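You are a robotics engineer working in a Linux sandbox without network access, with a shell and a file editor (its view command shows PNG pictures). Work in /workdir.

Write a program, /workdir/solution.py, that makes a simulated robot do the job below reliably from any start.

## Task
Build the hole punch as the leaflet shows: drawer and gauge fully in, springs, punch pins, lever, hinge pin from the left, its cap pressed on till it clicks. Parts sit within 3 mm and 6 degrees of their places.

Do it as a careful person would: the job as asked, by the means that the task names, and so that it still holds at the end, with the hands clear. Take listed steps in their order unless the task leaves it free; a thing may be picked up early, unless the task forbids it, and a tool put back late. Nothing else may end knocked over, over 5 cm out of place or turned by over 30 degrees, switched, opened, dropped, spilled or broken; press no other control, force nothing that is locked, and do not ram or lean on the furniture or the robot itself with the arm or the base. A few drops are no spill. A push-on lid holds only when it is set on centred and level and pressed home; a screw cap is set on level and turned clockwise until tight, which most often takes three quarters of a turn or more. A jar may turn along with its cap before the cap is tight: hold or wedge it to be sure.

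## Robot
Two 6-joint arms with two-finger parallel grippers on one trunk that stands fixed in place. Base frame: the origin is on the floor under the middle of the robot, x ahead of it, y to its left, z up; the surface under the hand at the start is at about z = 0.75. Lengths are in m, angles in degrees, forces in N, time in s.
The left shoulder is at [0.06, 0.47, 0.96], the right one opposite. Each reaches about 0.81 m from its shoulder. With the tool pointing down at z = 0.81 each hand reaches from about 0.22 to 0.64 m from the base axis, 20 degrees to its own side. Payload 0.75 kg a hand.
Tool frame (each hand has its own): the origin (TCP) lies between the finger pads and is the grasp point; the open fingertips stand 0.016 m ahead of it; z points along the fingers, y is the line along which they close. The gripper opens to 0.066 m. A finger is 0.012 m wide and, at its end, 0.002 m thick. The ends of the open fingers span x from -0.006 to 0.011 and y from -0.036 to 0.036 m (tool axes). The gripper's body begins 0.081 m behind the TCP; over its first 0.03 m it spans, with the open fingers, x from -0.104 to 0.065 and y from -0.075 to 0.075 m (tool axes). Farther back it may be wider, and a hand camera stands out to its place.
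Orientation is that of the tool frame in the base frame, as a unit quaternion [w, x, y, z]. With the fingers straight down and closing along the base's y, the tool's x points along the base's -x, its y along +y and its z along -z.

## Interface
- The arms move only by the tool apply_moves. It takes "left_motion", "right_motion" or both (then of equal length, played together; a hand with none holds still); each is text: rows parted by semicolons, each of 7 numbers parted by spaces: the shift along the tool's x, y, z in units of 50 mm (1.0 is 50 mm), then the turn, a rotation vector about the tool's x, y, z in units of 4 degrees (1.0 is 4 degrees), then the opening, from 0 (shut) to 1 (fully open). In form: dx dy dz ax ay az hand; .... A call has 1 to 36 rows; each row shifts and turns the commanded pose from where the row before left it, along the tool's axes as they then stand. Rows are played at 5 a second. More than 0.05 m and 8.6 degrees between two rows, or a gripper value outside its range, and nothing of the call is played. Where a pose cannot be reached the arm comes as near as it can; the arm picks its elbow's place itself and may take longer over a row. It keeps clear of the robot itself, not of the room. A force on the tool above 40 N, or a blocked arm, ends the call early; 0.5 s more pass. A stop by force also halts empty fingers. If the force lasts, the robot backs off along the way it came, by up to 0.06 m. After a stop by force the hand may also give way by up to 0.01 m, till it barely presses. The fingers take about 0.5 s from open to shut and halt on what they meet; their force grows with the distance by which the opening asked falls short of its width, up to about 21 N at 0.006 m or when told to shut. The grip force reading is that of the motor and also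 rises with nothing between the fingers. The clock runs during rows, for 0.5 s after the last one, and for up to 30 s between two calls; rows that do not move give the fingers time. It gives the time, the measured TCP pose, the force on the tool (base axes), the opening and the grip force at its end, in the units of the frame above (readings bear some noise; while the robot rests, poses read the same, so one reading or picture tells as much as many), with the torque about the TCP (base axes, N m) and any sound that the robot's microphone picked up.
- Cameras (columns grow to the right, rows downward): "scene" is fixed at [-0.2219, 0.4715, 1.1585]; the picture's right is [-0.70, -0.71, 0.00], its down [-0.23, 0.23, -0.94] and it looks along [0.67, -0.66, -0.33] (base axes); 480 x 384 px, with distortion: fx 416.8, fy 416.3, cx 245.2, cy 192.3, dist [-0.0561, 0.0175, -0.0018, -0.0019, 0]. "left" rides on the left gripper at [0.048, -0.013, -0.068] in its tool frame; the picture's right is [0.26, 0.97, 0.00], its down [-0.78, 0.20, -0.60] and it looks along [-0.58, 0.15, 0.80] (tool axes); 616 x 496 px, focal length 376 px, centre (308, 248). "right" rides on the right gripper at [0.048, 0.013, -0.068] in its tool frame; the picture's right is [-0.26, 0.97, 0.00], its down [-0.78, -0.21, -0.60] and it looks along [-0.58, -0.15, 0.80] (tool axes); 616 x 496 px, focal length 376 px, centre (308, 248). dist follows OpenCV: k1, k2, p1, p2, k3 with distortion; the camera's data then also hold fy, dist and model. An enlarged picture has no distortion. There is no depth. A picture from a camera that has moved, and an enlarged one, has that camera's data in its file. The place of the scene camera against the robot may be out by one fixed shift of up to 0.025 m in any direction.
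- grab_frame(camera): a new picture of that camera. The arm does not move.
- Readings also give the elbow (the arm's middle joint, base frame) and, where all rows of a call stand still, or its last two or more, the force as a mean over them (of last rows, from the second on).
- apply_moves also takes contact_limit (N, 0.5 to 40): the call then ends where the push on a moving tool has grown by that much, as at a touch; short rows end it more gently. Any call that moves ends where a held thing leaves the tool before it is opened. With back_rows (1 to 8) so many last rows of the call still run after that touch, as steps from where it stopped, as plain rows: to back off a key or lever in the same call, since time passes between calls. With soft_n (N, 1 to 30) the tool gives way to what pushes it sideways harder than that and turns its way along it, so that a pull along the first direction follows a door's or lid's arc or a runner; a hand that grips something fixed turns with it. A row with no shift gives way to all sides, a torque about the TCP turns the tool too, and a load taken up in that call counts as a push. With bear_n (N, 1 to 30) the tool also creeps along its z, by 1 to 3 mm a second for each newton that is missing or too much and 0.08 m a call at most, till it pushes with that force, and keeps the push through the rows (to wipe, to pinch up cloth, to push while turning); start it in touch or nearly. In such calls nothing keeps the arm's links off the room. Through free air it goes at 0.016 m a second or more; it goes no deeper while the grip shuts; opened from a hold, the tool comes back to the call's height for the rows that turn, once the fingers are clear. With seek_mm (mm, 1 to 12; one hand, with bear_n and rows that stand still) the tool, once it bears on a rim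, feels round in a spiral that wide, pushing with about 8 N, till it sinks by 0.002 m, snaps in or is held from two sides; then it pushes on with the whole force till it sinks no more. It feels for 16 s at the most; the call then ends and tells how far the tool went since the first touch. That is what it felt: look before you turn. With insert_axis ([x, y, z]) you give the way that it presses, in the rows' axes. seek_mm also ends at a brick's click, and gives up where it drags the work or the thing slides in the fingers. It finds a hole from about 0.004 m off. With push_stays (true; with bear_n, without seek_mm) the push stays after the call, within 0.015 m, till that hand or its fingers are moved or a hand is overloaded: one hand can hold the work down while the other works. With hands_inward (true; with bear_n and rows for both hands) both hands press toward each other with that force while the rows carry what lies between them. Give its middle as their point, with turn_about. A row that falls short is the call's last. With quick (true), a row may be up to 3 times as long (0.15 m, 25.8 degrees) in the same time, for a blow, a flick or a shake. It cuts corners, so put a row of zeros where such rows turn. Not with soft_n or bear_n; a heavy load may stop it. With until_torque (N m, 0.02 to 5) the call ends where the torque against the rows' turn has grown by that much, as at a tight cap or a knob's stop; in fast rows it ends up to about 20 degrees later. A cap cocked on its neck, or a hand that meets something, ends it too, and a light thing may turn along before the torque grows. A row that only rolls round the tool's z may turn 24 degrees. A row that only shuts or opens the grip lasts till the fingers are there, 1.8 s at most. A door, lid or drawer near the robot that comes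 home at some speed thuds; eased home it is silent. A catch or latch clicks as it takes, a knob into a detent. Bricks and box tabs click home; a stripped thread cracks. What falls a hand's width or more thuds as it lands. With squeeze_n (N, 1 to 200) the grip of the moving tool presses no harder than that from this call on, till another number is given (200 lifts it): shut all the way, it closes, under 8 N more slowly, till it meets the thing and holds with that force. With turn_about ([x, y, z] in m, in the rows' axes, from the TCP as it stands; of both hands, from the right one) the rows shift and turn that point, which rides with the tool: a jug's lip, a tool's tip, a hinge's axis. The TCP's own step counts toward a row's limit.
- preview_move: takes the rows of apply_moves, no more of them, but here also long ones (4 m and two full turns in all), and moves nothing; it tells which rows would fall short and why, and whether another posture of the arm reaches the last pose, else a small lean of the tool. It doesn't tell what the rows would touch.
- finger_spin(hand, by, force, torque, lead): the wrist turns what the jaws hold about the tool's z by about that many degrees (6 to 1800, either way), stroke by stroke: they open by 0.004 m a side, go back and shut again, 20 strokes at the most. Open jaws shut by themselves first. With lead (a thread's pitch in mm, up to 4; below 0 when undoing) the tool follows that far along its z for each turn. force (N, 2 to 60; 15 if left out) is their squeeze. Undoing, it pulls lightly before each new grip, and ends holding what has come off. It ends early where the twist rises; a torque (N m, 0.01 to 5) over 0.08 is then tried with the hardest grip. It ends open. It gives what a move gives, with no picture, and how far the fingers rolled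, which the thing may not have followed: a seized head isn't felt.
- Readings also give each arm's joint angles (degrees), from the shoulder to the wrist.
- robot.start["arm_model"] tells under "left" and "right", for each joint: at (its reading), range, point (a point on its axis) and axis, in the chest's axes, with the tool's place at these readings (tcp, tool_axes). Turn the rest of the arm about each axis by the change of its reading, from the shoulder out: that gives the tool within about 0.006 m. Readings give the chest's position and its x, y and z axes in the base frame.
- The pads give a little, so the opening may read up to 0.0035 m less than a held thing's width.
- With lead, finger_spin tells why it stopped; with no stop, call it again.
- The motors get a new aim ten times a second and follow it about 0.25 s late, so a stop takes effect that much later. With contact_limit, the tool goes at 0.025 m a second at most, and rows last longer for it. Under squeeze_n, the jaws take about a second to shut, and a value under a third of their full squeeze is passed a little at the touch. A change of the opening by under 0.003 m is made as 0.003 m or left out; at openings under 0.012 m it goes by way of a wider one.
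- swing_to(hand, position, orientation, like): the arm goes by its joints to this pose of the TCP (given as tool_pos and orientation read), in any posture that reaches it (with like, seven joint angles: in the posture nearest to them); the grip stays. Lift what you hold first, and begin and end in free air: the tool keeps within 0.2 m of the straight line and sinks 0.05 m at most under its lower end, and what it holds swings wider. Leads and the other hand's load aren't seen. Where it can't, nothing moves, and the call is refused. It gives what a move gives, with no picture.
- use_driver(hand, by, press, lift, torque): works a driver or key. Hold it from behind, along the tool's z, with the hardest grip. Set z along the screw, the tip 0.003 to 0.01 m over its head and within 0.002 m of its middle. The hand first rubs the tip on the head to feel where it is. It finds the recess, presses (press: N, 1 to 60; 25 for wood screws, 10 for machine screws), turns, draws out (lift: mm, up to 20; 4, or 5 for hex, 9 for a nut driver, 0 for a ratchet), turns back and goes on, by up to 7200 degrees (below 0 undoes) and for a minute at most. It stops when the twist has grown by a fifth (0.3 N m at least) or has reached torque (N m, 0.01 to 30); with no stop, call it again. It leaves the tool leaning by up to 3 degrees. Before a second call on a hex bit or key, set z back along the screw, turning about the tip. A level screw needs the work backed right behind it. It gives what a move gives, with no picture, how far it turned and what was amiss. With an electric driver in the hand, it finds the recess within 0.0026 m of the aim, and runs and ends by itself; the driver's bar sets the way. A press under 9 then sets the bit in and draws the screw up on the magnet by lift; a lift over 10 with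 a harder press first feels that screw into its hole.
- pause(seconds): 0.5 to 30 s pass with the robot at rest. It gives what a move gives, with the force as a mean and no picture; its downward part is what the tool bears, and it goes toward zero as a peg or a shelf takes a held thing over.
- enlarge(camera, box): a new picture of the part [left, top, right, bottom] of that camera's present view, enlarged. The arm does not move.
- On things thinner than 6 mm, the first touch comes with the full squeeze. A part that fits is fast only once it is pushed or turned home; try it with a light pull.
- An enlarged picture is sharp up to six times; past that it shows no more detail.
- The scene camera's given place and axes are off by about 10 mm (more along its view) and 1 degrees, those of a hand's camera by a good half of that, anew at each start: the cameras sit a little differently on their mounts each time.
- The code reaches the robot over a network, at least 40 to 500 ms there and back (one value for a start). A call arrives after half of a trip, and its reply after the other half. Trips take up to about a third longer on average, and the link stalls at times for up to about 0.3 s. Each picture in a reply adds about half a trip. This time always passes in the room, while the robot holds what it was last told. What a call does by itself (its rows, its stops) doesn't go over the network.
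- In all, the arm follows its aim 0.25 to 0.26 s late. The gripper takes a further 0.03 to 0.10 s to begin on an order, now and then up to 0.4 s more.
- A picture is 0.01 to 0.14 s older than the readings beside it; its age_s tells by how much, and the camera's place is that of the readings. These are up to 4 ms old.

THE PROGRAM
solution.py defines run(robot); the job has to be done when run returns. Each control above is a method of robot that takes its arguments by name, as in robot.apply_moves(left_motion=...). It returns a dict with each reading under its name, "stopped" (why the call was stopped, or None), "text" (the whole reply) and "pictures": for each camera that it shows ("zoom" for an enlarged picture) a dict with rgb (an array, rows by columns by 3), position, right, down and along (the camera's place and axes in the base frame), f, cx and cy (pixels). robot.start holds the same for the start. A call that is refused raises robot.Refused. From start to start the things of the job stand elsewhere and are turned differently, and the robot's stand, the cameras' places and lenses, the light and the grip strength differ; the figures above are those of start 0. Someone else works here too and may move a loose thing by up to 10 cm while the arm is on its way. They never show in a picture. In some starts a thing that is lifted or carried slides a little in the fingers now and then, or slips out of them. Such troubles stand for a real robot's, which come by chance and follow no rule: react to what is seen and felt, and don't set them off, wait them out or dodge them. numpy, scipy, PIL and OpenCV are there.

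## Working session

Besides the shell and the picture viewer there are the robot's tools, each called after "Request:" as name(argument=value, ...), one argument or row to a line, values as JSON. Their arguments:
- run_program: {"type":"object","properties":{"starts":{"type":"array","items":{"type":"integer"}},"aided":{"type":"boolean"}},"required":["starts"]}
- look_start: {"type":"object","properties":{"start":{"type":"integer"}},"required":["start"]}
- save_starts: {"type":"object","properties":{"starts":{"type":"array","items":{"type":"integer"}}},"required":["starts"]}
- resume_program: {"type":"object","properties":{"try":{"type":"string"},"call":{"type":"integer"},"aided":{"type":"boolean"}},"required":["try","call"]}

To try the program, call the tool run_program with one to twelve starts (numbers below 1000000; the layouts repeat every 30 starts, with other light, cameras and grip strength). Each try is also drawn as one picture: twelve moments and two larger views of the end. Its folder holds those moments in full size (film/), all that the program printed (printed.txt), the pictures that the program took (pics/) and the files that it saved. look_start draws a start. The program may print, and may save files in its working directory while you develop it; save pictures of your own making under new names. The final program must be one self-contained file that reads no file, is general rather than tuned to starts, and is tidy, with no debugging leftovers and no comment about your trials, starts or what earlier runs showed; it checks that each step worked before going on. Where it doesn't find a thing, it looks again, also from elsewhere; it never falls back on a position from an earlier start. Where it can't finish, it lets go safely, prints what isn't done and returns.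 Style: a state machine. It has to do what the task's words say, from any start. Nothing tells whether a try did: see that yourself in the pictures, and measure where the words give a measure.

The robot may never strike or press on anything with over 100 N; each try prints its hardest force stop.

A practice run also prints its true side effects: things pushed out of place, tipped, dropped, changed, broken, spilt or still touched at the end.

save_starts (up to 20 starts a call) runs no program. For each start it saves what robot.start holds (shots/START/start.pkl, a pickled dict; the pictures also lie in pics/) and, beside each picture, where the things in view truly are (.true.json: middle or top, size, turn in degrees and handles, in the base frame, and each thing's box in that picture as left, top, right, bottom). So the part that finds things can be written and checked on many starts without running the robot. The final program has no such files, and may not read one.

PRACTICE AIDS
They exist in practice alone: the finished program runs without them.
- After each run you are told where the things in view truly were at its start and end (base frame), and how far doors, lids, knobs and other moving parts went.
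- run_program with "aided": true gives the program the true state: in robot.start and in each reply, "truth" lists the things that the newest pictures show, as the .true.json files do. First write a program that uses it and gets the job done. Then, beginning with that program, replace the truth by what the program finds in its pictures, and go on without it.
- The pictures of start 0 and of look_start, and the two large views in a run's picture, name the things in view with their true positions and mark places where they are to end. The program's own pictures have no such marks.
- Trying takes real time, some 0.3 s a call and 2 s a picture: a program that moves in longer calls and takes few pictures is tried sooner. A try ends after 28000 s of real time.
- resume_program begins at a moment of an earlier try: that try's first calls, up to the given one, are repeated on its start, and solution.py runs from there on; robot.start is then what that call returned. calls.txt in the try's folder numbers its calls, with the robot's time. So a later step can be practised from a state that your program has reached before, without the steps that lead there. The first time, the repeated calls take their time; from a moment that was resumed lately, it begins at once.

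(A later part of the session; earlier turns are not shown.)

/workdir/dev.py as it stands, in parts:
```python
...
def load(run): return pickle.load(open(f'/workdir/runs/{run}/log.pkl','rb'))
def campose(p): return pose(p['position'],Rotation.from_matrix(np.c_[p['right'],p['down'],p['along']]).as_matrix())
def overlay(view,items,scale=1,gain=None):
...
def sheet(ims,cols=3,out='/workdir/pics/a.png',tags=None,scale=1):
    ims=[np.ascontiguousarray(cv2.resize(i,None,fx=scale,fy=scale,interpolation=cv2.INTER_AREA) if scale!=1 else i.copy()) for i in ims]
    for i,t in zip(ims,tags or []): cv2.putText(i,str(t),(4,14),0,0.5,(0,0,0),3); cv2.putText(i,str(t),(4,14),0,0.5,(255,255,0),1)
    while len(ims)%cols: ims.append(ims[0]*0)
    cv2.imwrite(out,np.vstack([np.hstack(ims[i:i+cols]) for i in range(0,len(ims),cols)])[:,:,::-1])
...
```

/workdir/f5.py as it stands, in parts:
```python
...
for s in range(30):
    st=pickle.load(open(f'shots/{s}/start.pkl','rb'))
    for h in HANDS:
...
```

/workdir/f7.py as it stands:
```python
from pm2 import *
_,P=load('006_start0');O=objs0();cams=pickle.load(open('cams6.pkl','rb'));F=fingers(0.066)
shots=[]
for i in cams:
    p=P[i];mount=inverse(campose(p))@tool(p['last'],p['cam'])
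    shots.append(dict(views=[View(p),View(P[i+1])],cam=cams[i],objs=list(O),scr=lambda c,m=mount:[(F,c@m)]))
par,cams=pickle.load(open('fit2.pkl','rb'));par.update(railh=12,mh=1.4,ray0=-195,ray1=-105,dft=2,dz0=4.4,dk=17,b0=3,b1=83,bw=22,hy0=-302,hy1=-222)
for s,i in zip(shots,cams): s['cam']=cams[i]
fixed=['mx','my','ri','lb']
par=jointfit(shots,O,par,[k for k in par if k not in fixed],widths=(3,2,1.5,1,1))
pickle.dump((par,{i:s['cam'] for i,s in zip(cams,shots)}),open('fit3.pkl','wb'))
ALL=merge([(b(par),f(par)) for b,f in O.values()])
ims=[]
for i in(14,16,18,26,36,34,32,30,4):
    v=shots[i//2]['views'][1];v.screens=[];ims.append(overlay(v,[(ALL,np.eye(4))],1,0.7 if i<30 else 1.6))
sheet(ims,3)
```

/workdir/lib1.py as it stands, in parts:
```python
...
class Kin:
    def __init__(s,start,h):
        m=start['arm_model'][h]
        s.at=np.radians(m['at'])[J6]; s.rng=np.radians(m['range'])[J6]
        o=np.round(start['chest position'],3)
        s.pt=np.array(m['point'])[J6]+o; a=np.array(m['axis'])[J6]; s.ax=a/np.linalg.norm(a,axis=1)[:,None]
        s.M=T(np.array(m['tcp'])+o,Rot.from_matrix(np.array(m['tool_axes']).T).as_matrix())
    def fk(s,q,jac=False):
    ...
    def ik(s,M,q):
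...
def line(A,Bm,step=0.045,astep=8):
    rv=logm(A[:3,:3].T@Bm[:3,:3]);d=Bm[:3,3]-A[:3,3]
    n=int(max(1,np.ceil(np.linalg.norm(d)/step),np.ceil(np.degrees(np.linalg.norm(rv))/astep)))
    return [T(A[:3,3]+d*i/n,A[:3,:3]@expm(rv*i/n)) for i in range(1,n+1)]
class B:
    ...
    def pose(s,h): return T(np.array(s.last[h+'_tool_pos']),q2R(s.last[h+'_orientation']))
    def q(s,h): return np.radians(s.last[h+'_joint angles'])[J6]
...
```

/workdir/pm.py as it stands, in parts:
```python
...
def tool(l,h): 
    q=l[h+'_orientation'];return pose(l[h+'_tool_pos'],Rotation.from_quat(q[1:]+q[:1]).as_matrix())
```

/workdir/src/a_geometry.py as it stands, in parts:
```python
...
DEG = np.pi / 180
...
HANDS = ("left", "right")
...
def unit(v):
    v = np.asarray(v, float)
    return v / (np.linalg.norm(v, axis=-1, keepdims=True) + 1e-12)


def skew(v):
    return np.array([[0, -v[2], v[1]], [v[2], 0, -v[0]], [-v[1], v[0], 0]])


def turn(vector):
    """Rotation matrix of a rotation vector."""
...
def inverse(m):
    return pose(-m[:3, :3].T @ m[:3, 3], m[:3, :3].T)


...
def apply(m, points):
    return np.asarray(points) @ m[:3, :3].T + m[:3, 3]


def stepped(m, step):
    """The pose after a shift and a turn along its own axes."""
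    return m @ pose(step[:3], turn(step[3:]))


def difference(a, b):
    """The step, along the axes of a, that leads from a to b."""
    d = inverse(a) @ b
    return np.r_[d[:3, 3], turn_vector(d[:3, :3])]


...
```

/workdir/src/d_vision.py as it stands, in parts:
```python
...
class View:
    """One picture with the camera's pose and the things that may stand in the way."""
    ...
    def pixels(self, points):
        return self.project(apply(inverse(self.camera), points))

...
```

View /workdir/pics/a.png

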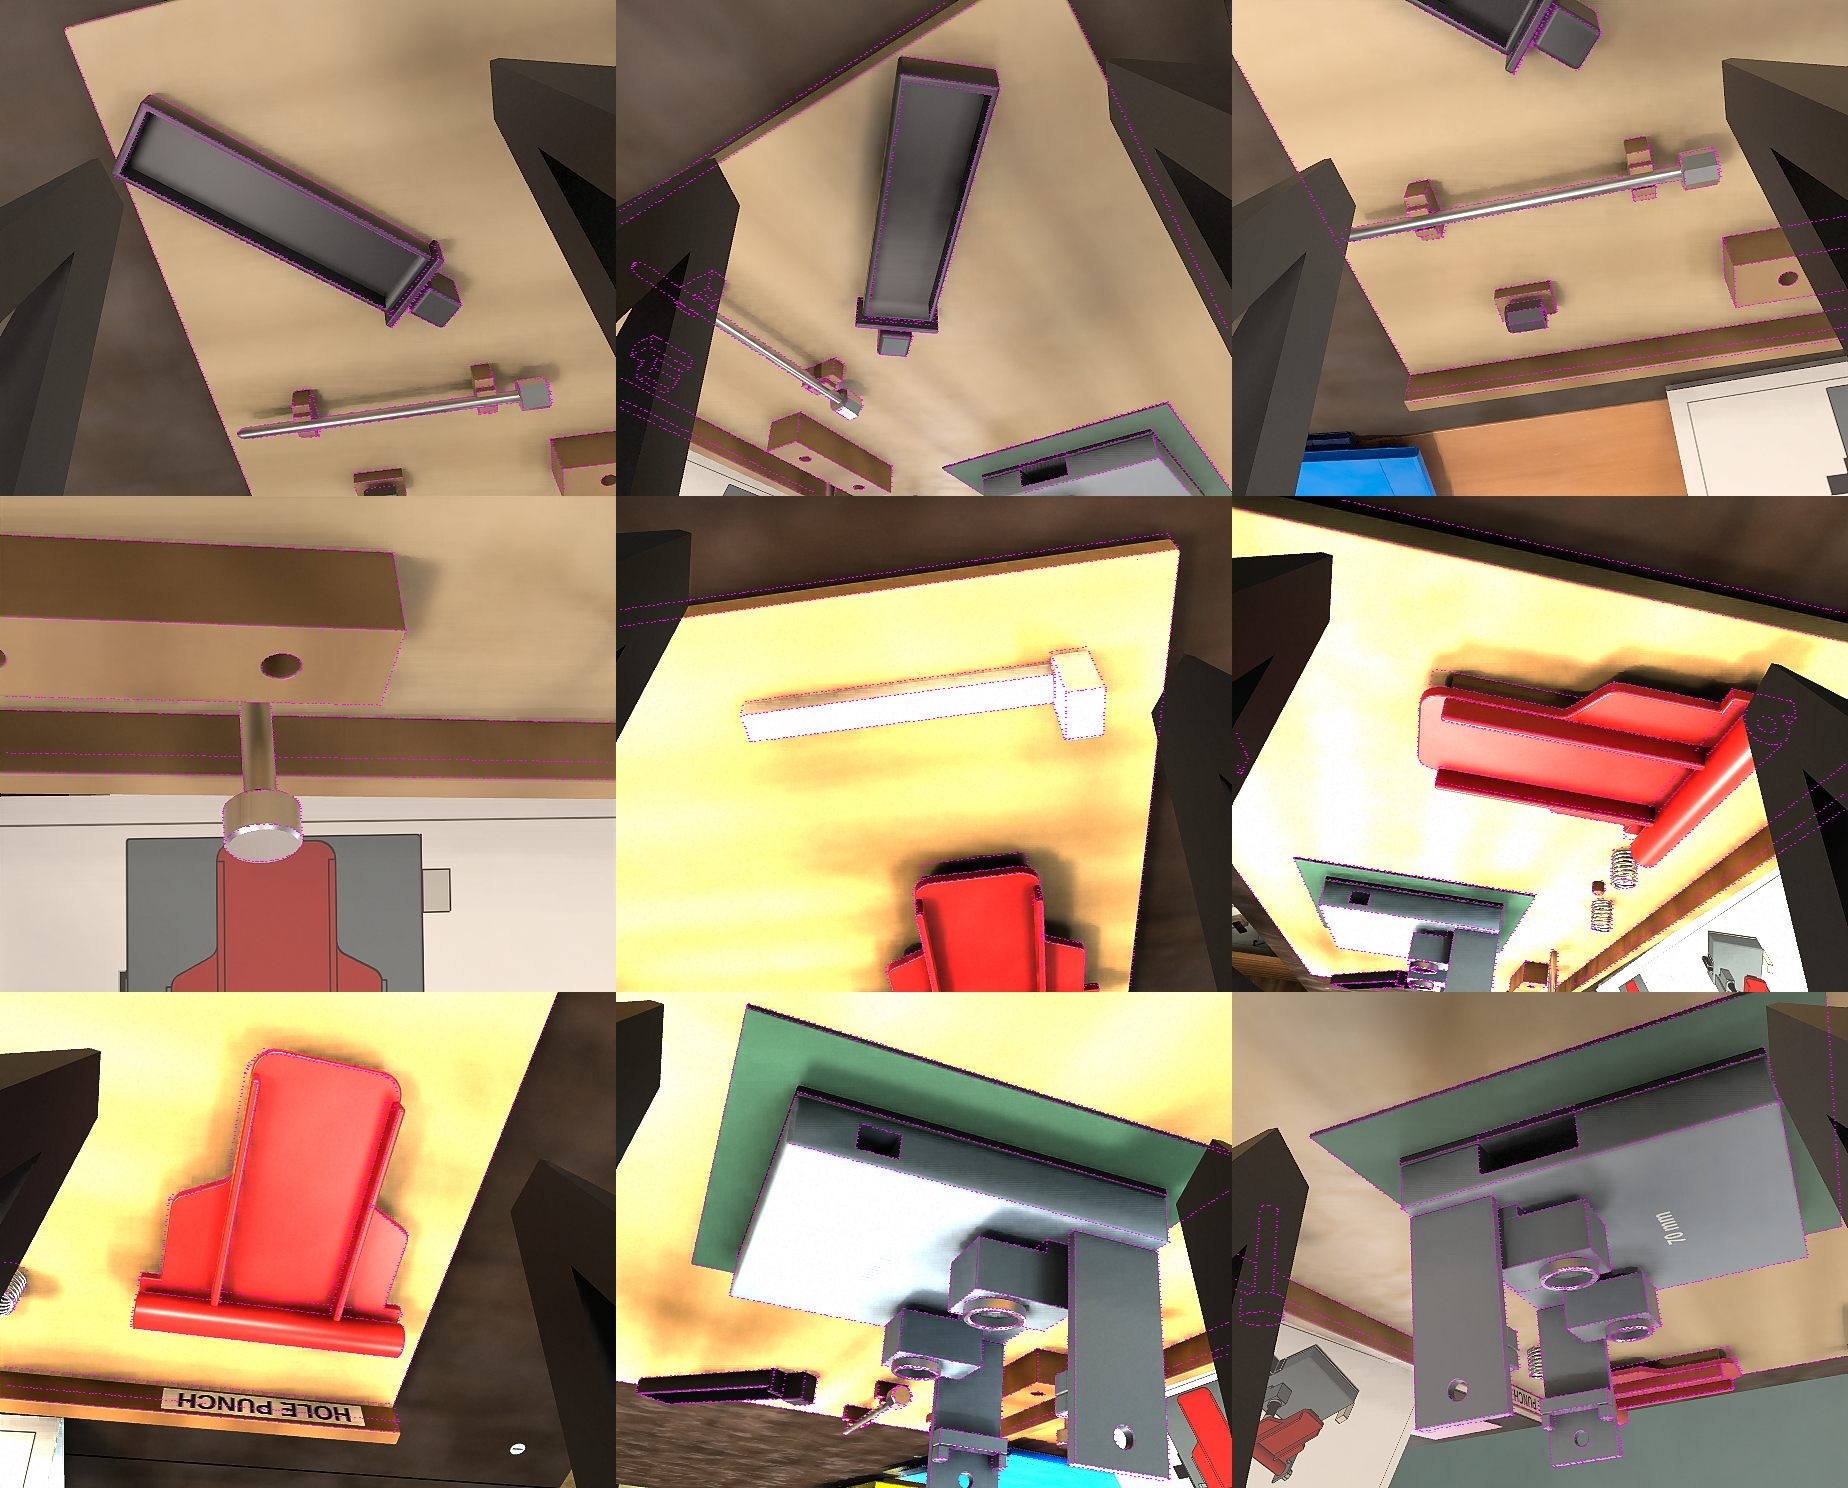

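```bash
cd /workdir; sed -i "s/par,cams=pickle.load(open('fit2.pkl','rb'));par.update(.*/par,cams=pickle.load(open('fit3.pkl','rb'));par.update(railh=14.5,rail=152,dft=2,dz0=4.0,dk=17,dx=0,dy=0,lfz=6,sh=18)/; s/open('fit3.pkl','wb')/open('fit4.pkl','wb')/" f7.py
cat >> f7.py <<'EOF'
ims=[]
for i,(x,y) in[(14,(420,290)),(16,(280,310)),(4,(290,140)),(2,(300,130)),(30,(250,140)),(18,(330,30))]:
    v=shots[i//2]['views'][1];a=overlay(v,[(ALL,np.eye(4))],5,0.45 if i<30 else 0.8);y=max(y,50);ims.append(a[(y-50)*5:(y+50)*5,(x-60)*5:(x+60)*5])
sheet(ims,3)
EOF
python3 f7.py
```

```text
support 0.768 fx=57.86 fy=60.85 fz=3.53 top=20.18 g0=2.79 g1=36.05 gy0=24.05 gy1=45.97 gb=24.42 gs=25.02 gt=41.29 ro=8.72 rt=44.90 gx=13.29 c0=28.85 c1=57.86 cy0=51.84 cy1=55.96 ct=87.34 k0=28.83 k1=58.02 ky=44.92 kb=61.26 kt=67.26 st=72.89 s0=33.47 s1=54.34 hr=3.21 hx=43.77 hz=78.44 d0=-2.04 d1=29.78 dz0=1.94 dz1=16.45 u0=-39.99 u1=-28.17 uz0=8.78 uz1=16.57 rail=151.97 ra0=100.98 ra1=123.16 ray0=-194.90 ray1=-104.93 rat=17.66 rar=3.58 cpx=7.00 cpy0=-290.13 cpy1=-266.26 cpt=6.04 hy0=-302.94 hy1=-222.89 hwx=10.03 hwy=3.98 ht=9.73 hi=2.97 ho=6.03 htt=12.72 pr=3.65 ph=5.74 gy=35.27 dL=120.18 dw=15.37 dh=10.67 di0=2.10 di1=117.96 diw=13.35 dft=0.45 dfw=17.95 dfh=14.74 dk=16.11 dkw=6.81 dkb=-0.10(±1.5) dkt=17.73 dx=0.44 dy=0.35 dyaw=-0.42 uL=100.03 uw=5.65 uh=7.34 uk=12.05 ukw=9.34 ukt=22.69 ux=-0.02 uy=0.21 uyaw=-0.03 lr=6.77 lz0=10.62 lz1=7.11 lfz=5.17 lf=9.63 lf2=9.83 lw=44.18 lw2=25.37 lx1=43.11 lx2=53.49 lL=99.40 lc=8.70(±0.3) lrx=91.25 lr0=21.01 lr1=24.03 lrt=-0.19 lh=2.85 lx=98.47 ly=274.52 lz=18.73 nk=11.76 nr=2.51 nL=124.56 nt=2.53 nr2=1.21 nx=59.50 ny=-209.49 nz=12.29 cw=12.09 cl=14.21 cb=6.18 cx=115.01 cy=-270.12 cz=11.71 pw=6.98 pk=6.86 pl=34.28 ps=2.99 p1x=116.72 p1y=-52.95 p2x=132.78 p2y=-126.87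 sr=6.29 sh=16.95 s1x=116.62 s1y=90.65 s2x=104.79 s2y=174.77 railh=15.35 mh=0.47 b0=1.01 b1=82.88(±1.5) bw=21.54
```

View /workdir/pics/a.png

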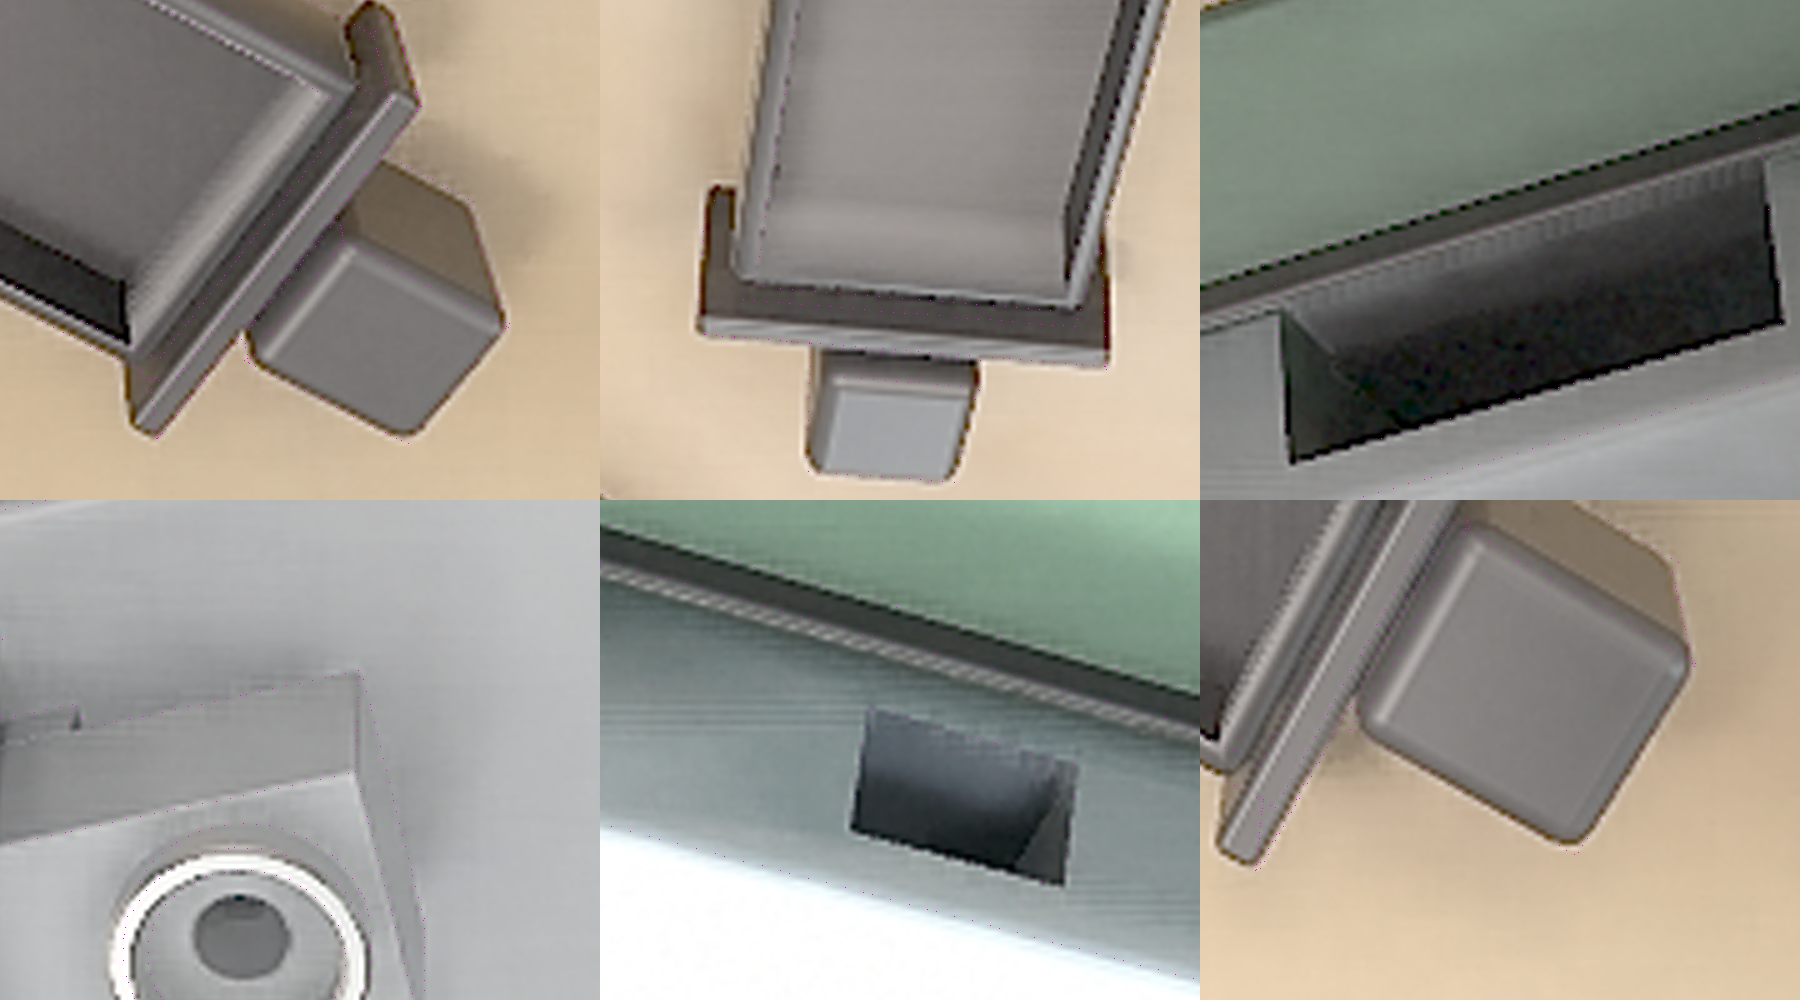

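```bash
cd /workdir; cat > f8.py <<'EOF'
from pm2 import *
_,P=load('006_start0');par,cams=pickle.load(open('fit4.pkl','rb'))
def rect(i,O,ux,uy,half,res=20,gain=0.6,marks=()):
    v=View(P[i+1],cams[i]);n=int(2*half*res);a=(np.arange(n)+0.5)/res-half
    pts=(np.array(O)+a[None,:,None]*ux+(-a)[:,None,None]*uy)*MM
    px=v.pixels(pts).astype(np.float32);im=cv2.remap(v.rgb,px,None,cv2.INTER_CUBIC);im=(255*(im/255.)**gain).astype(np.uint8)
    for k in range(-int(half),int(half)+1):
        c=int((k+half)*res);L=14 if k%5==0 else 6
        cv2.line(im,(c,n//2-L),(c,n//2+L),(255,0,255),1);cv2.line(im,(n//2-L,c),(n//2+L,c),(255,0,255),1)
    return im
sheet([rect(12,(14,-35,41.29),X,Y,15),rect(12,(14,-35,44.9),X,Y,15),rect(12,(14,-35,46),X,Y,15),rect(4,(25,-62,10),X,Z,15),rect(30,(-34,62,12),X,Z,15,gain=1),rect(10,(44,52,78),X,Z,15)],3)
EOF
python3 f8.py
cat > f9.py <<'EOF'
from pm2 import *
from scipy.optimize import least_squares
import lib1
_,P=load('006_start0');par,cams=pickle.load(open('fit4.pkl','rb'));W=at(375,-50,762)
st=pickle.load(open('shots/0/start.pkl','rb'))
print(st['arm_model']['right'])
for h in HANDS:
    K=lib1.Kin(st,h);I=[i for i in cams if P[i]['cam']==h]
    T=[tool(P[i]['last'],h) for i in I];Q=[K.ik(t,np.radians(P[i]['last'][h+'_joint angles'])[lib1.J6]) for t,i in zip(T,I)]
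    print(h,'ik-read',np.array([np.degrees(q)-np.array(P[i]['last'][h+'_joint angles'])[lib1.J6] for q,i in zip(Q,I)]).mean(0))
    C=inverse(T[0])@campose(P[I[0]])
    def tau(q):
        M,J=K.fk(q,True);R=np.eye(3);p=np.zeros(3);pts=[]
        for i in range(6):
            pts.append(R@K.pt[i]+p);E=turn(K.ax[i]*(q[i]-K.at[i]));p=p+R@(K.pt[i]-E@K.pt[i]);R=R@E
        A=J[3:].T;t=np.zeros(6)
        for m,c,n in[(0.8,(pts[1]+pts[2])/2,2),(0.75,(pts[2]+pts[4])/2,3),(0.9,apply(M,[0,0,-0.11]),6)]:
            for j in range(n): t[j]+=A[j]@np.cross(c-pts[j],[0,0,-9.8*m])
        return t
    TA=[tau(q) for q in Q]
    for name,sig in[('off+mount',(2,0,0,0)),('off+mount+base',(2,0,5,1)),('off+sag+mount',(2,1,0,0)),('all',(2,1,5,1))]:
        S=np.r_[[sig[0]*DEG]*6,np.array([.5,.5,.5,2,2,2])*sig[1]*DEG,[sig[2]*MM]*3,[sig[3]*DEG]*3,[3.5*MM]*3,[0.6*DEG]*3]
        def err(x):
            x=x*S
            return np.array([difference(W@cams[i],stepped(np.eye(4),x[12:18])@K.fk(q+x[:6]+x[6:12]*t)@stepped(C,x[18:])) for i,q,t in zip(I,Q,TA)])*np.r_[[1000]*3,[57.3]*3]
        r=least_squares(lambda x:np.r_[(err(x)/[.7,.7,.7,.2,.2,.2]).ravel(),x],np.zeros(24))
        x=r.x*S;print(name,'rms',np.sqrt((err(r.x)**2).mean(0)),'\n  off',x[:6]/DEG,'sag',x[6:12]/DEG,'\n  base',x[12:15]*1000,x[15:18]/DEG,'mount',x[18:21]*1000,x[21:]/DEG)
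    print(err(r.x))
EOF
python3 f9.py
```

```text
{'at': [49.73, 3.94, 0.0, 79.0, 0.04, 98.26, 49.38], 'range': [[-175.0, 175.0], [-104.0, 70.0], [0.0, 0.0], [2.0, 178.0], [-175.0, 175.0], [-105.0, 126.0], [-175.0, 175.0]], 'point': [[0.06, -0.47, -0.0481], [0.06, -0.47, 0.0], [0.06, -0.47, 0.0], [0.1117, -0.4089, 0.2952], [0.24, -0.2575, 0.3197], [0.3042, -0.1817, 0.332], [0.3027, -0.1834, 0.2273]], 'axis': [[0.0, 0.0, 1.0], [-0.763, 0.6464, 0.0], [0.0, 0.0, 0.0], [-0.763, 0.6464, 0.0], [0.6415, 0.7573, 0.1228], [-0.7631, 0.6463, 0.0007], [-0.0142, -0.0157, -0.9998]], 'slides': [False, False, False, False, False, False, False], 'tcp': [0.3014, -0.1849, 0.1323], 'tool_axes': [[-0.9999, -0.0053, 0.0135], [-0.0055, 0.9999, -0.0156], [-0.0134, -0.0157, -0.9998]]}
left ik-read [ 0.0186  0.0097 -0.0187  0.0064  0.0177  0.0103]
off+mount rms [1.461  0.9093 2.5795 0.1416 0.2094 0.1451] 
  off [ 1.8602  0.189  -0.0411 -3.8511 -0.427   1.5239] sag [ 0. -0. -0.  0. -0.  0.] 
  base [-0.  0.  0.] [-0. -0. -0.] mount [-1.4582  1.3205  3.54  ] [-0.2563  0.6006  0.3208]
off+mount+base rms [0.8614 0.9195 2.4591 0.1497 0.191  0.0878] 
  off [ 1.9779 -0.0246 -0.1882 -4.1443 -0.2462  1.1908] sag [-0. -0. -0. -0.  0. -0.] 
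  base [-3.9819 -4.779  -1.771 ] [-0.0333  0.3363  0.6275] mount [-0.4542  2.4399  2.0259] [-0.2755  0.5998  0.3267]
off+sag+mount rms [1.5753 0.9385 2.4648 0.1458 0.1599 0.1175] 
  off [ 1.8485  0.2056 -0.0406 -3.762  -0.3571  1.5224] sag [-0.     -0.0082 -0.0021  1.1076  1.2249 -0.0002] 
  base [ 0.  0. -0.] [ 0. -0.  0.] mount [-1.4513  1.2725  3.8905] [-0.329   0.6202  0.3354]
all rms [0.9168 0.7466 2.1593 0.154  0.1731 0.0686] 
  off [ 1.9138  0.3667 -1.8262 -4.2584 -0.5078  1.1973] sag [ 0.     -0.0678  0.6532  1.2458  1.7242 -0.0002] 
  base [-4.5429 -9.1651  1.5898] [-0.2006  0.4134  0.6689] mount [-0.6367  1.9782  2.6063] [-0.4276  0.589   0.3237]
[[-0.4038  0.428  -0.8737 -0.0295 -0.0217  0.0441]
 [-0.9624 -0.1018 -2.2964  0.1104 -0.0886 -0.0311]
 [-0.9727  0.1523 -1.0005  0.1049  0.2665 -0.0611]
 [-0.0715  0.2288 -0.6063  0.1698  0.1451  0.0854]
 [-0.1199 -1.6613 -1.1152 -0.2436  0.0315 -0.0377]
 [ 0.6922  0.9325  1.0148 -0.1929 -0.0788  0.0742]
 [ 1.8303 -0.0628  4.7915  0.1283 -0.3195 -0.1098]]
right ik-read [ 0.0122 -0.0075  0.0015 -0.0221 -0.0128  0.0025]
off+mount rms [0.9008 2.8367 0.9793 0.8621 0.2126 0.2238] 
  off [ 0.7835  0.0628  0.415  -1.0257 -1.3781 -0.4826] sag [-0.  0.  0. -0. -0.  0.] 
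  base [ 0. -0. -0.] [ 0.  0. -0.] mount [ 0.5682  4.6919 -7.0862] [-0.3585  0.0834 -0.0092]
off+mount+base rms [0.6255 2.7052 0.4136 0.8652 0.1586 0.1377] 
  off [-0.0681  1.3126 -0.4622 -0.838  -1.2662 -0.8249] sag [ 0.  0.  0. -0.  0.  0.] 
  base [1.4295 1.9219 2.8459] [ 0.2256 -0.6217  0.5484] mount [ 0.7349  4.417  -6.3719] [-0.2227  0.1328 -0.0163]
off+sag+mount rms [0.8714 2.7476 0.6083 0.8922 0.2059 0.2094] 
  off [ 0.791  -0.5401  0.4018 -1.0693 -1.3421 -0.4543] sag [ 0.      0.0752  0.0084 -0.6213 -0.2385 -0.0008] 
  base [0. 0. 0.] [-0.  0.  0.] mount [ 0.5718  4.2696 -6.6535] [-0.2677  0.0908 -0.0007]
all rms [0.6418 2.719  0.4643 0.852  0.1432 0.1571] 
  off [-0.1623  1.5447 -0.1898 -0.747  -1.2747 -0.8698] sag [-0.     -0.0184 -0.1065 -0.3289 -0.2602 -0.0001] 
  base [1.9526 0.6761 2.3556] [ 0.1736 -0.7039  0.6398] mount [ 0.7546  4.5626 -6.5675] [-0.2215  0.1441 -0.0136]
[[-0.1422 -0.2002 -0.4895  0.1883 -0.0932 -0.1158]
 [-0.1285  1.2279 -0.1688  0.3363  0.1316  0.0739]
 [-0.6511  0.817  -0.4351  0.1677  0.19    0.3694]
 [ 0.5684  0.0447 -0.2309  0.3068 -0.1323 -0.0796]
 [-0.2482  0.4045 -0.1753  0.1809  0.1593  0.0764]
 [ 0.3235  0.4386 -0.1971  0.2988  0.0508 -0.0239]
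 [ 0.5639 -0.3967 -0.0545  0.1387 -0.2297 -0.1057]
 [ 0.0054  2.1567  0.5074  0.4248  0.0003 -0.1129]
 [-1.8749  1.0031 -0.6424  0.0418  0.2655  0.3218]
 [ 0.248   1.3525  0.6873  0.1877  0.0006 -0.0288]
 [ 0.5743  0.8365  0.2849  0.3093 -0.0438 -0.0723]
 [ 0.7456 -9.5468  0.8815 -3.05   -0.2087 -0.1961]
 [-0.1601  0.9406  0.6049  0.3357 -0.0028 -0.0574]
 [ 0.0991  0.7466  0.2621  0.1534 -0.1039 -0.0478]]
```

View /workdir/pics/a.png

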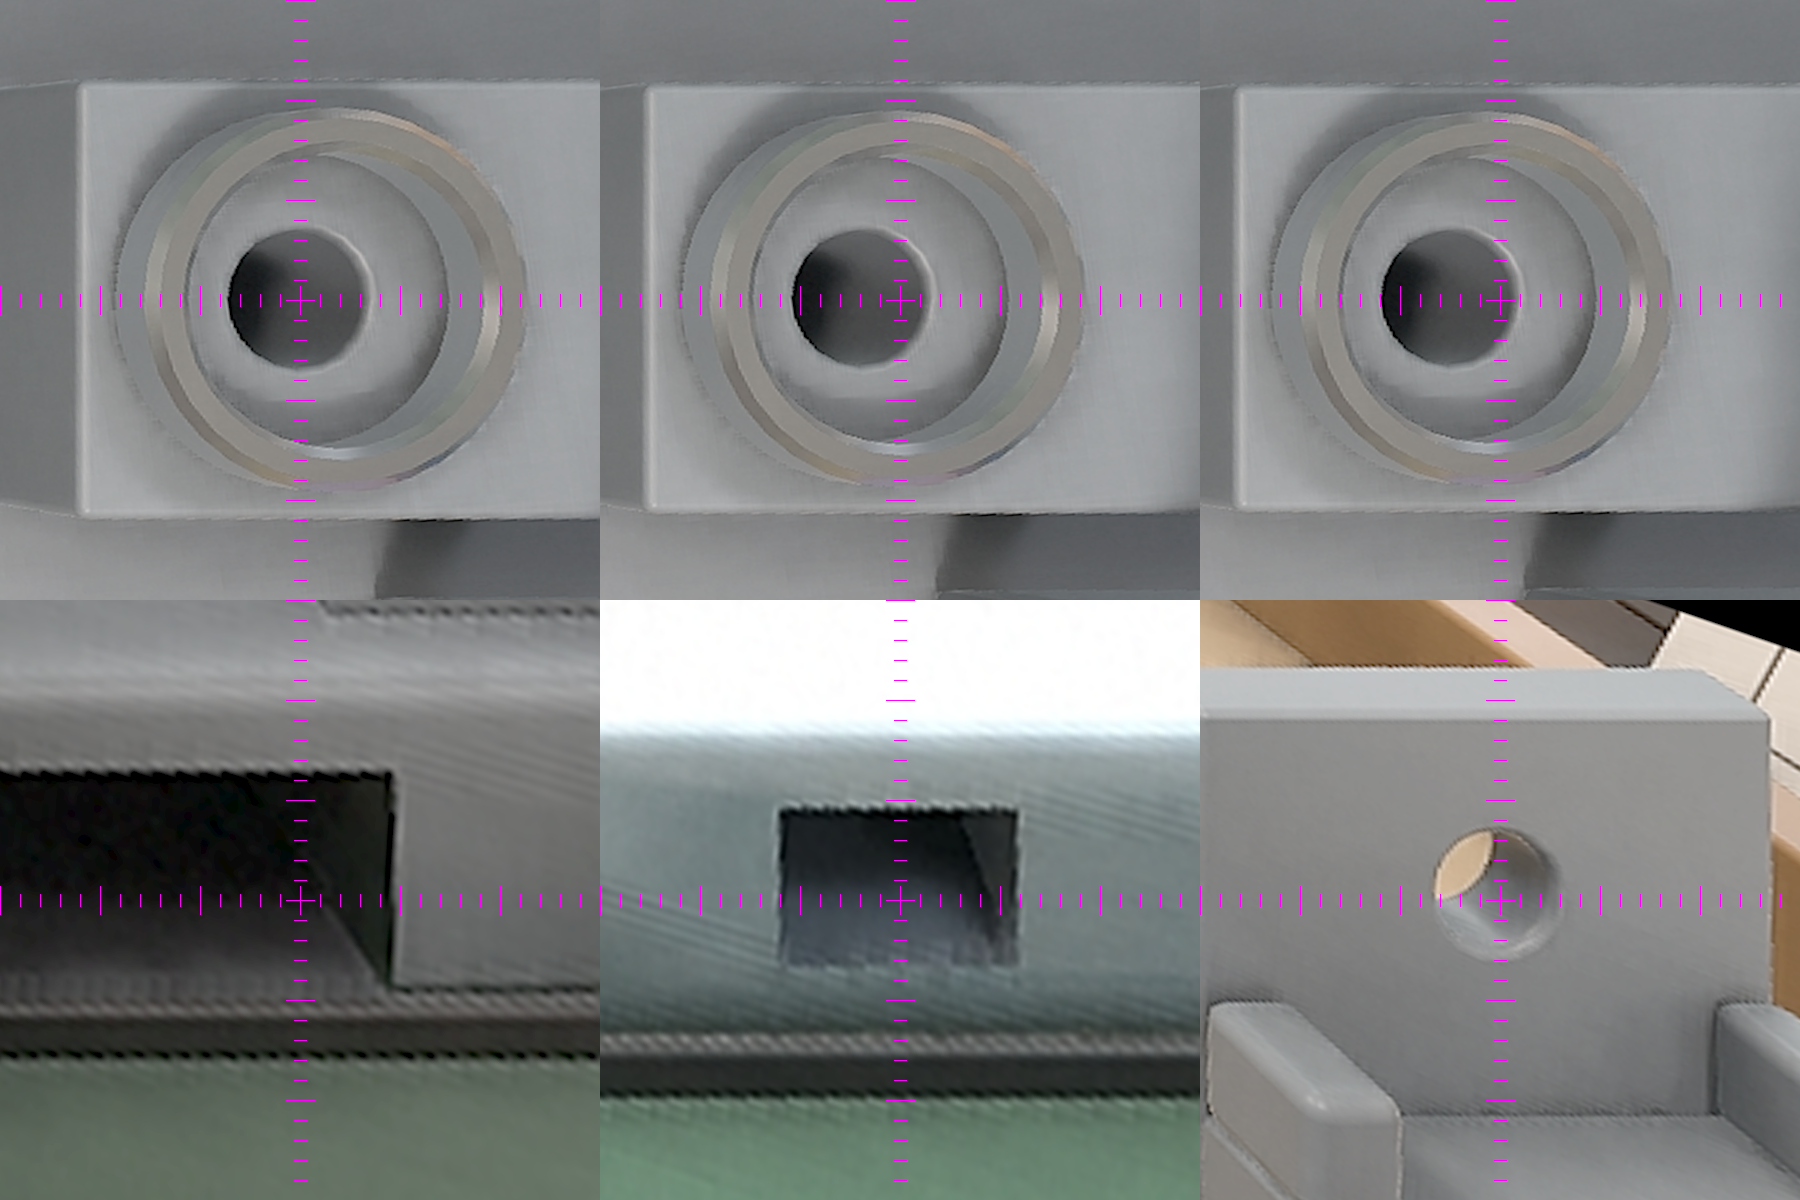

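```bash
cd /workdir; cat > f10.py <<'EOF'
from pm2 import *
import lib1
UP,FORE,HAND,KINK=0.30594,0.3,0.2,np.arctan(0.2)
def Rz(a): return turn(Z*a)
def Ry(a): return turn(Y*a)
def fk(q,S):
    R=Rz(q[0]);e=S+R@Ry(q[1]+KINK)@Z*UP;R=R@Ry(q[1]+q[2]);w=e+R@Z*FORE;R=R@Rz(q[3])@Ry(q[4])@Rz(q[5])
    return pose(w+R@Z*HAND,R)
for s in (0,1,5,9):
  st=pickle.load(open(f'shots/{s}/start.pkl','rb'));print(st['chest position'],st['chest axes'])
  for h in HANDS:
    m=st['arm_model'][h];k=1 if h=='right' else -1
    q=np.radians(m['at'])[lib1.J6]*[k,1,1,k,1,k];S=np.array(m['point'][1])
    print(h,m['at'],fmt(inverse(fk(q,S))@pose(m['tcp'],np.array(m['tool_axes']).T)),S,np.linalg.norm(np.subtract(m['point'][3],S)),np.linalg.norm(np.subtract(m['point'][5],m['point'][3])),np.linalg.norm(np.subtract(m['point'][5],m['tcp'])))
_,P=load('006_start0');print({k:v for k,v in P[1].items() if k not in('rgb','last')});print(P[1]['last'])
EOF
python3 f10.py; cat runs/006_start0/calls.txt | head -20
```

```text
[0.0001, -0.0001, 0.96] [[1.0, -0.0002, 0.0], [0.0002, 1.0, 0.0], [0.0, 0.0, 1.0]]
left [51.66, 16.45, 0.0, 83.2, 0.05, 81.7, 51.47] [ 0.2083  0.358  -0.3952] [ 0.0013 -0.0466 -0.0422] [0.06 0.47 0.  ] 0.30587314363964674 0.3000606771971296 0.19965500244171194
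right [49.73, 3.94, 0.0, 79.0, 0.04, 98.26, 49.38] [ 0.2552 -0.362  -0.2072] [ 0.009  -0.0376  0.0463] [ 0.06 -0.47  0.  ] 0.3058580389657921 0.30005054574188 0.19974526277236215
[0.0002, 0.0001, 0.9599] [[1.0, 0.0, 0.0], [0.0, 1.0, 0.0], [0.0, 0.0, 1.0]]
left [54.17, 28.22, 0.0, 55.47, 0.05, 97.69, 53.88] [ 0.1886  0.3331 -0.4915] [ 0.0019 -0.0511 -0.0387] [0.06 0.47 0.  ] 0.3058690732977102 0.29998841644303537 0.199757202623585
right [49.63, 3.39, 0.0, 82.02, 0.16, 95.69, 49.39] [ 0.1728 -0.3149 -0.2224] [ 0.0059 -0.0444  0.0427] [ 0.06 -0.47  0.  ] 0.30589776069791685 0.3000568279509734 0.1998365331965104
[0.0001, -0.0001, 0.9599] [[1.0, -0.0002, 0.0], [0.0002, 1.0, 0.0], [0.0, 0.0, 1.0]]
left [56.24, 38.05, 0.0, 43.27, 0.04, 100.12, 55.89] [ 0.1187  0.2696 -0.5947] [ 0.0039 -0.0512 -0.0447] [0.06 0.47 0.  ] 0.3058152710379258 0.29995563005217957 0.1996597105076535
right [37.01, -8.35, 0.0, 95.44, 0.02, 93.89, 36.86] [ 0.2955 -0.2609 -0.202 ] [ 0.0027 -0.0474  0.0397] [ 0.06 -0.47  0.  ] 0.30588589375778674 0.29998639969171936 0.19972826540076893
[0.0001, 0.0001, 0.9598] [[1.0, 0.0, 0.0], [0.0, 1.0, 0.0], [0.0, 0.0, 1.0]]
left [50.42, 8.89, 0.0, 83.56, 0.05, 88.83, 50.18] [ 0.2063  0.3027 -0.3436] [ 0.002  -0.0507 -0.044 ] [0.06 0.47 0.  ] 0.3058595265804222 0.30000973317544216 0.19974831663871412
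right [53.17, 22.55, 0.0, 68.62, 0.02, 90.21, 52.86] [ 0.2402 -0.3066 -0.4052] [ 0.0069 -0.0464  0.0381] [ 0.06 -0.47  0.  ] 0.30581769078979065 0.3000220991860433 0.199757202623585
{'position': array([ 0.2566, -0.0143,  0.9871]), 'right': array([ 0.2502,  0.9681, -0.0091]), 'down': array([ 0.7804, -0.1961,  0.5937]), 'along': array([ 0.573 , -0.1557, -0.8047]), 'f': 601.6, 'cx': 308.8, 'cy': 248.0, 'age_s': 0.025, 'cam': 'right', 'tag': 'base_front_z1.6'}
{'stopped': None, 'time_s': 8.0, 'left_tool_pos': [0.2991, 0.399, 0.9957], 'left_orientation': [-0.009, -0.001, 1.0, 0.002], 'left_force': [5.4, -2.5, 0.8], 'left_mean force': [5.38, -2.81, 1.34], 'left_torque': [0.02, 0.04, 0.08], 'left_finger_gap': 0.066, 'left_finger_force': 0.0, 'left_joint angles': [16.5, -18.6, 0.0, 121.7, 0.1, 78.0, 16.5], 'left_elbow': [0.0218, 0.481, 1.2631], 'right_tool_pos': [0.3032, -0.0282, 0.9188], 'right_orientation': [-0.003, -0.003, 1.0, -0.003], 'right_force': [1.1, 1.6, 3.3], 'right_mean force': [0.86, 0.98, 3.32], 'right_torque': [-0.12, 0.05, 0.11], 'right_finger_gap': 0.066, 'right_finger_force': 0.0, 'right_joint angles': [61.2, 32.8, 0.0, 68.9, 0.1, 78.8, 60.8], 'right_elbow': [0.163, -0.2839, 1.1801], 'chest position': [0.0001, -0.0001, 0.96], 'chest axes': [[1.0, 0.0, 0.0], [0.0, 1.0, 0.0], [0.0, 0.0, 1.0]]}
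1 1.6 s swing_to
2 2.6 s apply_moves
3 4.2 s swing_to
4 5.2 s apply_moves
5 8.0 s pause
6 8.2 s grab_frame
7 8.7 s enlarge
8 9.8 s apply_moves
9 12.1 s swing_to
10 13.1 s apply_moves
11 15.9 s pause
12 16.1 s grab_frame
13 16.6 s enlarge
14 17.7 s apply_moves
15 19.4 s swing_to
16 20.8 s apply_moves
17 23.5 s pause
18 23.8 s grab_frame
19 24.2 s enlarge
20 25.8 s apply_moves
```

```bash
cd /workdir; cat > src/e_kinematics.py <<'EOF'
# ---------------------------------------------------------------- kinematics of one arm

UPPER_ARM, FOREARM, WRIST_TO_TCP = 0.30585, 0.3, 0.1997
ELBOW_KINK = 11.27 * DEG
JOINT_LOW = np.array([-170, -100, 6, -170, 8, -171]) * DEG
JOINT_HIGH = np.array([170, 67, 174, 170, 121, 171]) * DEG


def turns(axis, angles):
    """Rotation matrices about a coordinate axis for an array of angles."""
    k = skew(axis)
    return np.eye(3) + np.sin(angles)[..., None, None] * k + (1 - np.cos(angles))[..., None, None] * (k @ k)


def chain(joints):
    """Elbow, wrist and tool pose, from the shoulder, for any array of joint angles."""
    q = np.moveaxis(np.asarray(joints), -1, 0)
    swivel = turns(Z, q[0])
    elbow = (swivel @ turns(Y, q[1] + ELBOW_KINK))[..., 2] * UPPER_ARM
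    forearm = swivel @ turns(Y, q[1] + q[2])
    wrist = elbow + forearm[..., 2] * FOREARM
    tool = np.zeros(q.shape[1:] + (4, 4))
    tool[..., :3, :3] = forearm @ turns(Z, q[3]) @ turns(Y, q[4]) @ turns(Z, q[5])
    tool[..., :3, 3] = wrist + tool[..., :3, 2] * WRIST_TO_TCP
    tool[..., 3, 3] = 1
    return elbow, wrist, tool


def forward(joints):
    return chain(joints)[2]


def backward(tool):
    """Joint angles, elbow up, for any array of tool poses from the shoulder."""
    wrist = tool[..., :3, 3] - tool[..., :3, 2] * WRIST_TO_TCP
    swivel = np.arctan2(wrist[..., 1], wrist[..., 0])
    span = np.linalg.norm(wrist, axis=-1)
    bend = np.arccos(np.clip((span ** 2 - UPPER_ARM ** 2 - FOREARM ** 2) / (2 * UPPER_ARM * FOREARM), -1, 1))
    upper = np.arccos(wrist[..., 2] / span) - np.arctan2(FOREARM * np.sin(bend), UPPER_ARM + FOREARM * np.cos(bend))
    hand = np.swapaxes(turns(Z, swivel) @ turns(Y, upper + bend), -1, -2) @ tool[..., :3, :3]
    return np.stack([swivel, upper - ELBOW_KINK, bend + ELBOW_KINK, np.arctan2(hand[..., 1, 2], hand[..., 0, 2]),
                     np.arccos(np.clip(hand[..., 2, 2], -1, 1)), np.arctan2(hand[..., 2, 1], -hand[..., 2, 0])], -1)


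def weight_torques(joints):
    """About what the arm's weight loads each joint with, in N m."""
    elbow, wrist, tool = chain(joints)
    hand = (wrist + tool[:3, 3]) / 2
    side = turn(Z * joints[0])[:, 1]
    forearm = unit(wrist - elbow)
    masses = ((elbow / 2, 8.0), ((elbow + wrist) / 2, 7.5), (hand, 9.0))
    axes = ((side, np.zeros(3), 0), (side, elbow, 1), (forearm, wrist, 2), (unit(np.cross(forearm, tool[:3, 2])), wrist, 2))
    torques = [sum(axis @ np.cross(centre - pivot, -Z * weight) for centre, weight in masses[first:]) for axis, pivot, first in axes]
    return np.r_[0.0, torques, 0.0]
EOF
cat > e6.py <<'EOF'
import pickle
def qtool(o,h):
    q=o[h+'_orientation'];return pose(o[h+'_tool_pos'],Rotation.from_quat(list(q[1:])+list(q[:1])).as_matrix())
def run(robot):
    log=[];rng=np.random.default_rng(1)
    for h in HANDS:
        k=1 if h=='left' else -1
        S=pose([0.06,0.47*k,0.96]);st={}
        def rec(o,tag):
            st['q']=backward(inverse(S)@qtool(o,h));log.append(dict(h=h,tag=tag,t=o['time_s'],q=st['q'],c=st['c'].copy(),F=o[h+'_force'],M=o[h+'_torque'],j=o[h+'_joint angles'],stopped=o['stopped']))
        def swing(M):
            q=Rotation.from_matrix(M[:3,:3]).as_quat()
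            o=robot.swing_to(hand=h,position=[float(v) for v in M[:3,3]],orientation=[float(q[3])]+[float(v) for v in q[:3]]);st['c']=backward(inverse(S)@M);rec(o,'swing')
        def play(cs,tag):
            rows=[]
            for c in cs:
                d=difference(forward(st['c']),forward(c));st['c']=c
                rows.append(' '.join(f'{v:.6f}' for v in(*(d[:3]/0.05),*(d[3:]/4/DEG),1)))
            rec(robot.apply_moves(**{h+'_motion':';'.join(rows)}),tag)
        D=np.diag([-1.,1,-1])
        for n,M in enumerate([pose([0.36,0.12*k,0.90],turn(Z*-k*1.5)@turn(Y*-0.35)@D),pose([0.30,0.3*k,0.88],turn(Z*-k*0.3)@D),pose([0.42,-0.03*k,0.90],turn(Z*-k*1.0)@turn(Y*-0.45)@D)]):
            swing(M);c0=st['c'].copy()
            play([c0+np.ones(6)*1.5*DEG],'pre');play([c0-np.ones(6)*0*DEG],'pre')
            for w in(0.5,1,2,4,8): rec(robot.pause(seconds=w),'drift')
            if n==0:
                for i in range(16): play([st['c']-0.05*DEG],'ramp-')
                for i in range(22): play([st['c']+0.1*DEG],'ramp+')
            for i in range(14):
                a=rng.choice([-1,1],6)*rng.uniform(1.6,3,6)*DEG
                a=np.where(np.abs(st['c']+a-c0)>4*DEG,-a,a)
                m=[1,3,8][i%3];c=st['c']
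                if m==1: m=2
                play([c+a*(j+1)/m for j in range(m)],f'rand{m}')
                play([st['c']+np.sign(a)*0.2*DEG],'more')
        swing(pose([0.3,0.4*k,1.0],D))
    pickle.dump(log,open('log.pkl','wb'))
EOF
cat src/a_geometry.py src/e_kinematics.py e6.py > solution.py; python3 -c "
exec(open('solution.py').read())
q=np.array([.3,.2,1.4,.2,1.2,-2]);print(backward(forward(q)),weight_torques(q))"
```

```text
[ 0.3  0.2  1.4  0.2  1.2 -2. ] [ 0.          6.54743868  4.12489364 -0.16632989  0.29454889  0.        ]
```

Request:
run_program(
  starts=[0,7],
)

```text
start 0: the program ran to its end; ended at 439 s after 294 calls; force stops 0; side effects: none; picture: runs/009_start0/film.png
truly, at the start (base frame, m): chip drawer middle [0.339, -0.333, 0.771], turned 48.0 degrees; paper gauge middle [0.293, 0.213, 0.773], turned -90.0 degrees; return spring middle [0.492, 0.041, 0.771], turned 38.0 degrees; punch pin middle [0.492, -0.103, 0.783], turned -168.0 degrees; return spring middle [0.48, 0.125, 0.771], turned -90.0 degrees; punch pin middle [0.508, -0.177, 0.783], turned -115.0 degrees; punch lever middle [0.429, 0.225, 0.779], turned -90.0 degrees; hinge pin middle [0.434, -0.316, 0.774], turned 0.0 degrees; pin cap middle [0.49, -0.328, 0.774], turned -157.0 degrees; punch base middle [0.375, -0.05, 0.806], turned -90.0 degrees; punch parts board middle [0.395, -0.05, 0.765], turned -90.0 degrees; punch leaflet middle [0.663, -0.062, 0.883], turned -88.0 degrees; index card middle [0.66, 0.32, 0.751], turned -87.0 degrees
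truly, at the end (base frame, m): chip drawer middle [0.339, -0.333, 0.771], turned 48.0 degrees; paper gauge middle [0.293, 0.213, 0.773], turned -90.0 degrees; return spring middle [0.492, 0.041, 0.771], turned 38.0 degrees; punch pin middle [0.492, -0.103, 0.783], turned -168.0 degrees; return spring middle [0.48, 0.125, 0.771], turned -90.0 degrees; punch lever middle [0.429, 0.225, 0.779], turned -90.0 degrees; hinge pin middle [0.434, -0.316, 0.774], turned 0.0 degrees; pin cap middle [0.49, -0.328, 0.774], turned -157.0 degrees; punch base middle [0.375, -0.05, 0.806], turned -90.0 degrees; punch parts board middle [0.395, -0.05, 0.765], turned -90.0 degrees; index card middle [0.66, 0.32, 0.751], turned -87.0 degrees

start 7: the program ran to its end; ended at 402 s after 294 calls; force stops 0; side effects: none; picture: runs/009_start7/film.png
truly, at the start (base frame, m): chip drawer middle [0.327, -0.325, 0.771], turned -111.0 degrees; paper gauge middle [0.293, 0.263, 0.773], turned -90.0 degrees; return spring middle [0.5, 0.071, 0.771], turned 102.0 degrees; punch pin middle [0.487, -0.125, 0.783], turned -90.0 degrees; return spring middle [0.497, 0.201, 0.771], turned 6.0 degrees; punch pin middle [0.46, -0.158, 0.783], turned 101.0 degrees; punch lever middle [0.429, 0.275, 0.779], turned -90.0 degrees; hinge pin middle [0.434, -0.266, 0.774], turned 0.0 degrees; pin cap middle [0.49, -0.278, 0.774], turned -157.0 degrees; punch base middle [0.375, 0.0, 0.806], turned -90.0 degrees; punch parts board middle [0.395, 0.0, 0.765], turned -90.0 degrees; punch leaflet middle [0.659, 0.017, 0.883], turned -92.0 degrees; stationery drawer middle [0.364, 0.05, 0.637], slid to 0.0 (shut 0.0, open 0.27)
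truly, at the end (base frame, m): chip drawer middle [0.327, -0.325, 0.771], turned -111.0 degrees; paper gauge middle [0.293, 0.263, 0.773], turned -90.0 degrees; return spring middle [0.5, 0.071, 0.771], turned 102.0 degrees; punch pin middle [0.487, -0.125, 0.783], turned -90.0 degrees; return spring middle [0.497, 0.201, 0.771], turned 6.0 degrees; punch pin middle [0.46, -0.158, 0.783], turned 101.0 degrees; punch lever middle [0.429, 0.275, 0.779], turned -90.0 degrees; hinge pin middle [0.434, -0.266, 0.774], turned 0.0 degrees; pin cap middle [0.49, -0.278, 0.774], turned -157.0 degrees; index card middle [0.66, 0.37, 0.751], turned -87.0 degrees
truly, parts that move: stationery drawer slides from 0 (shut) to 270 (open) mm: 0 at the start, 0 to 0 on the way, 0 at the end
```

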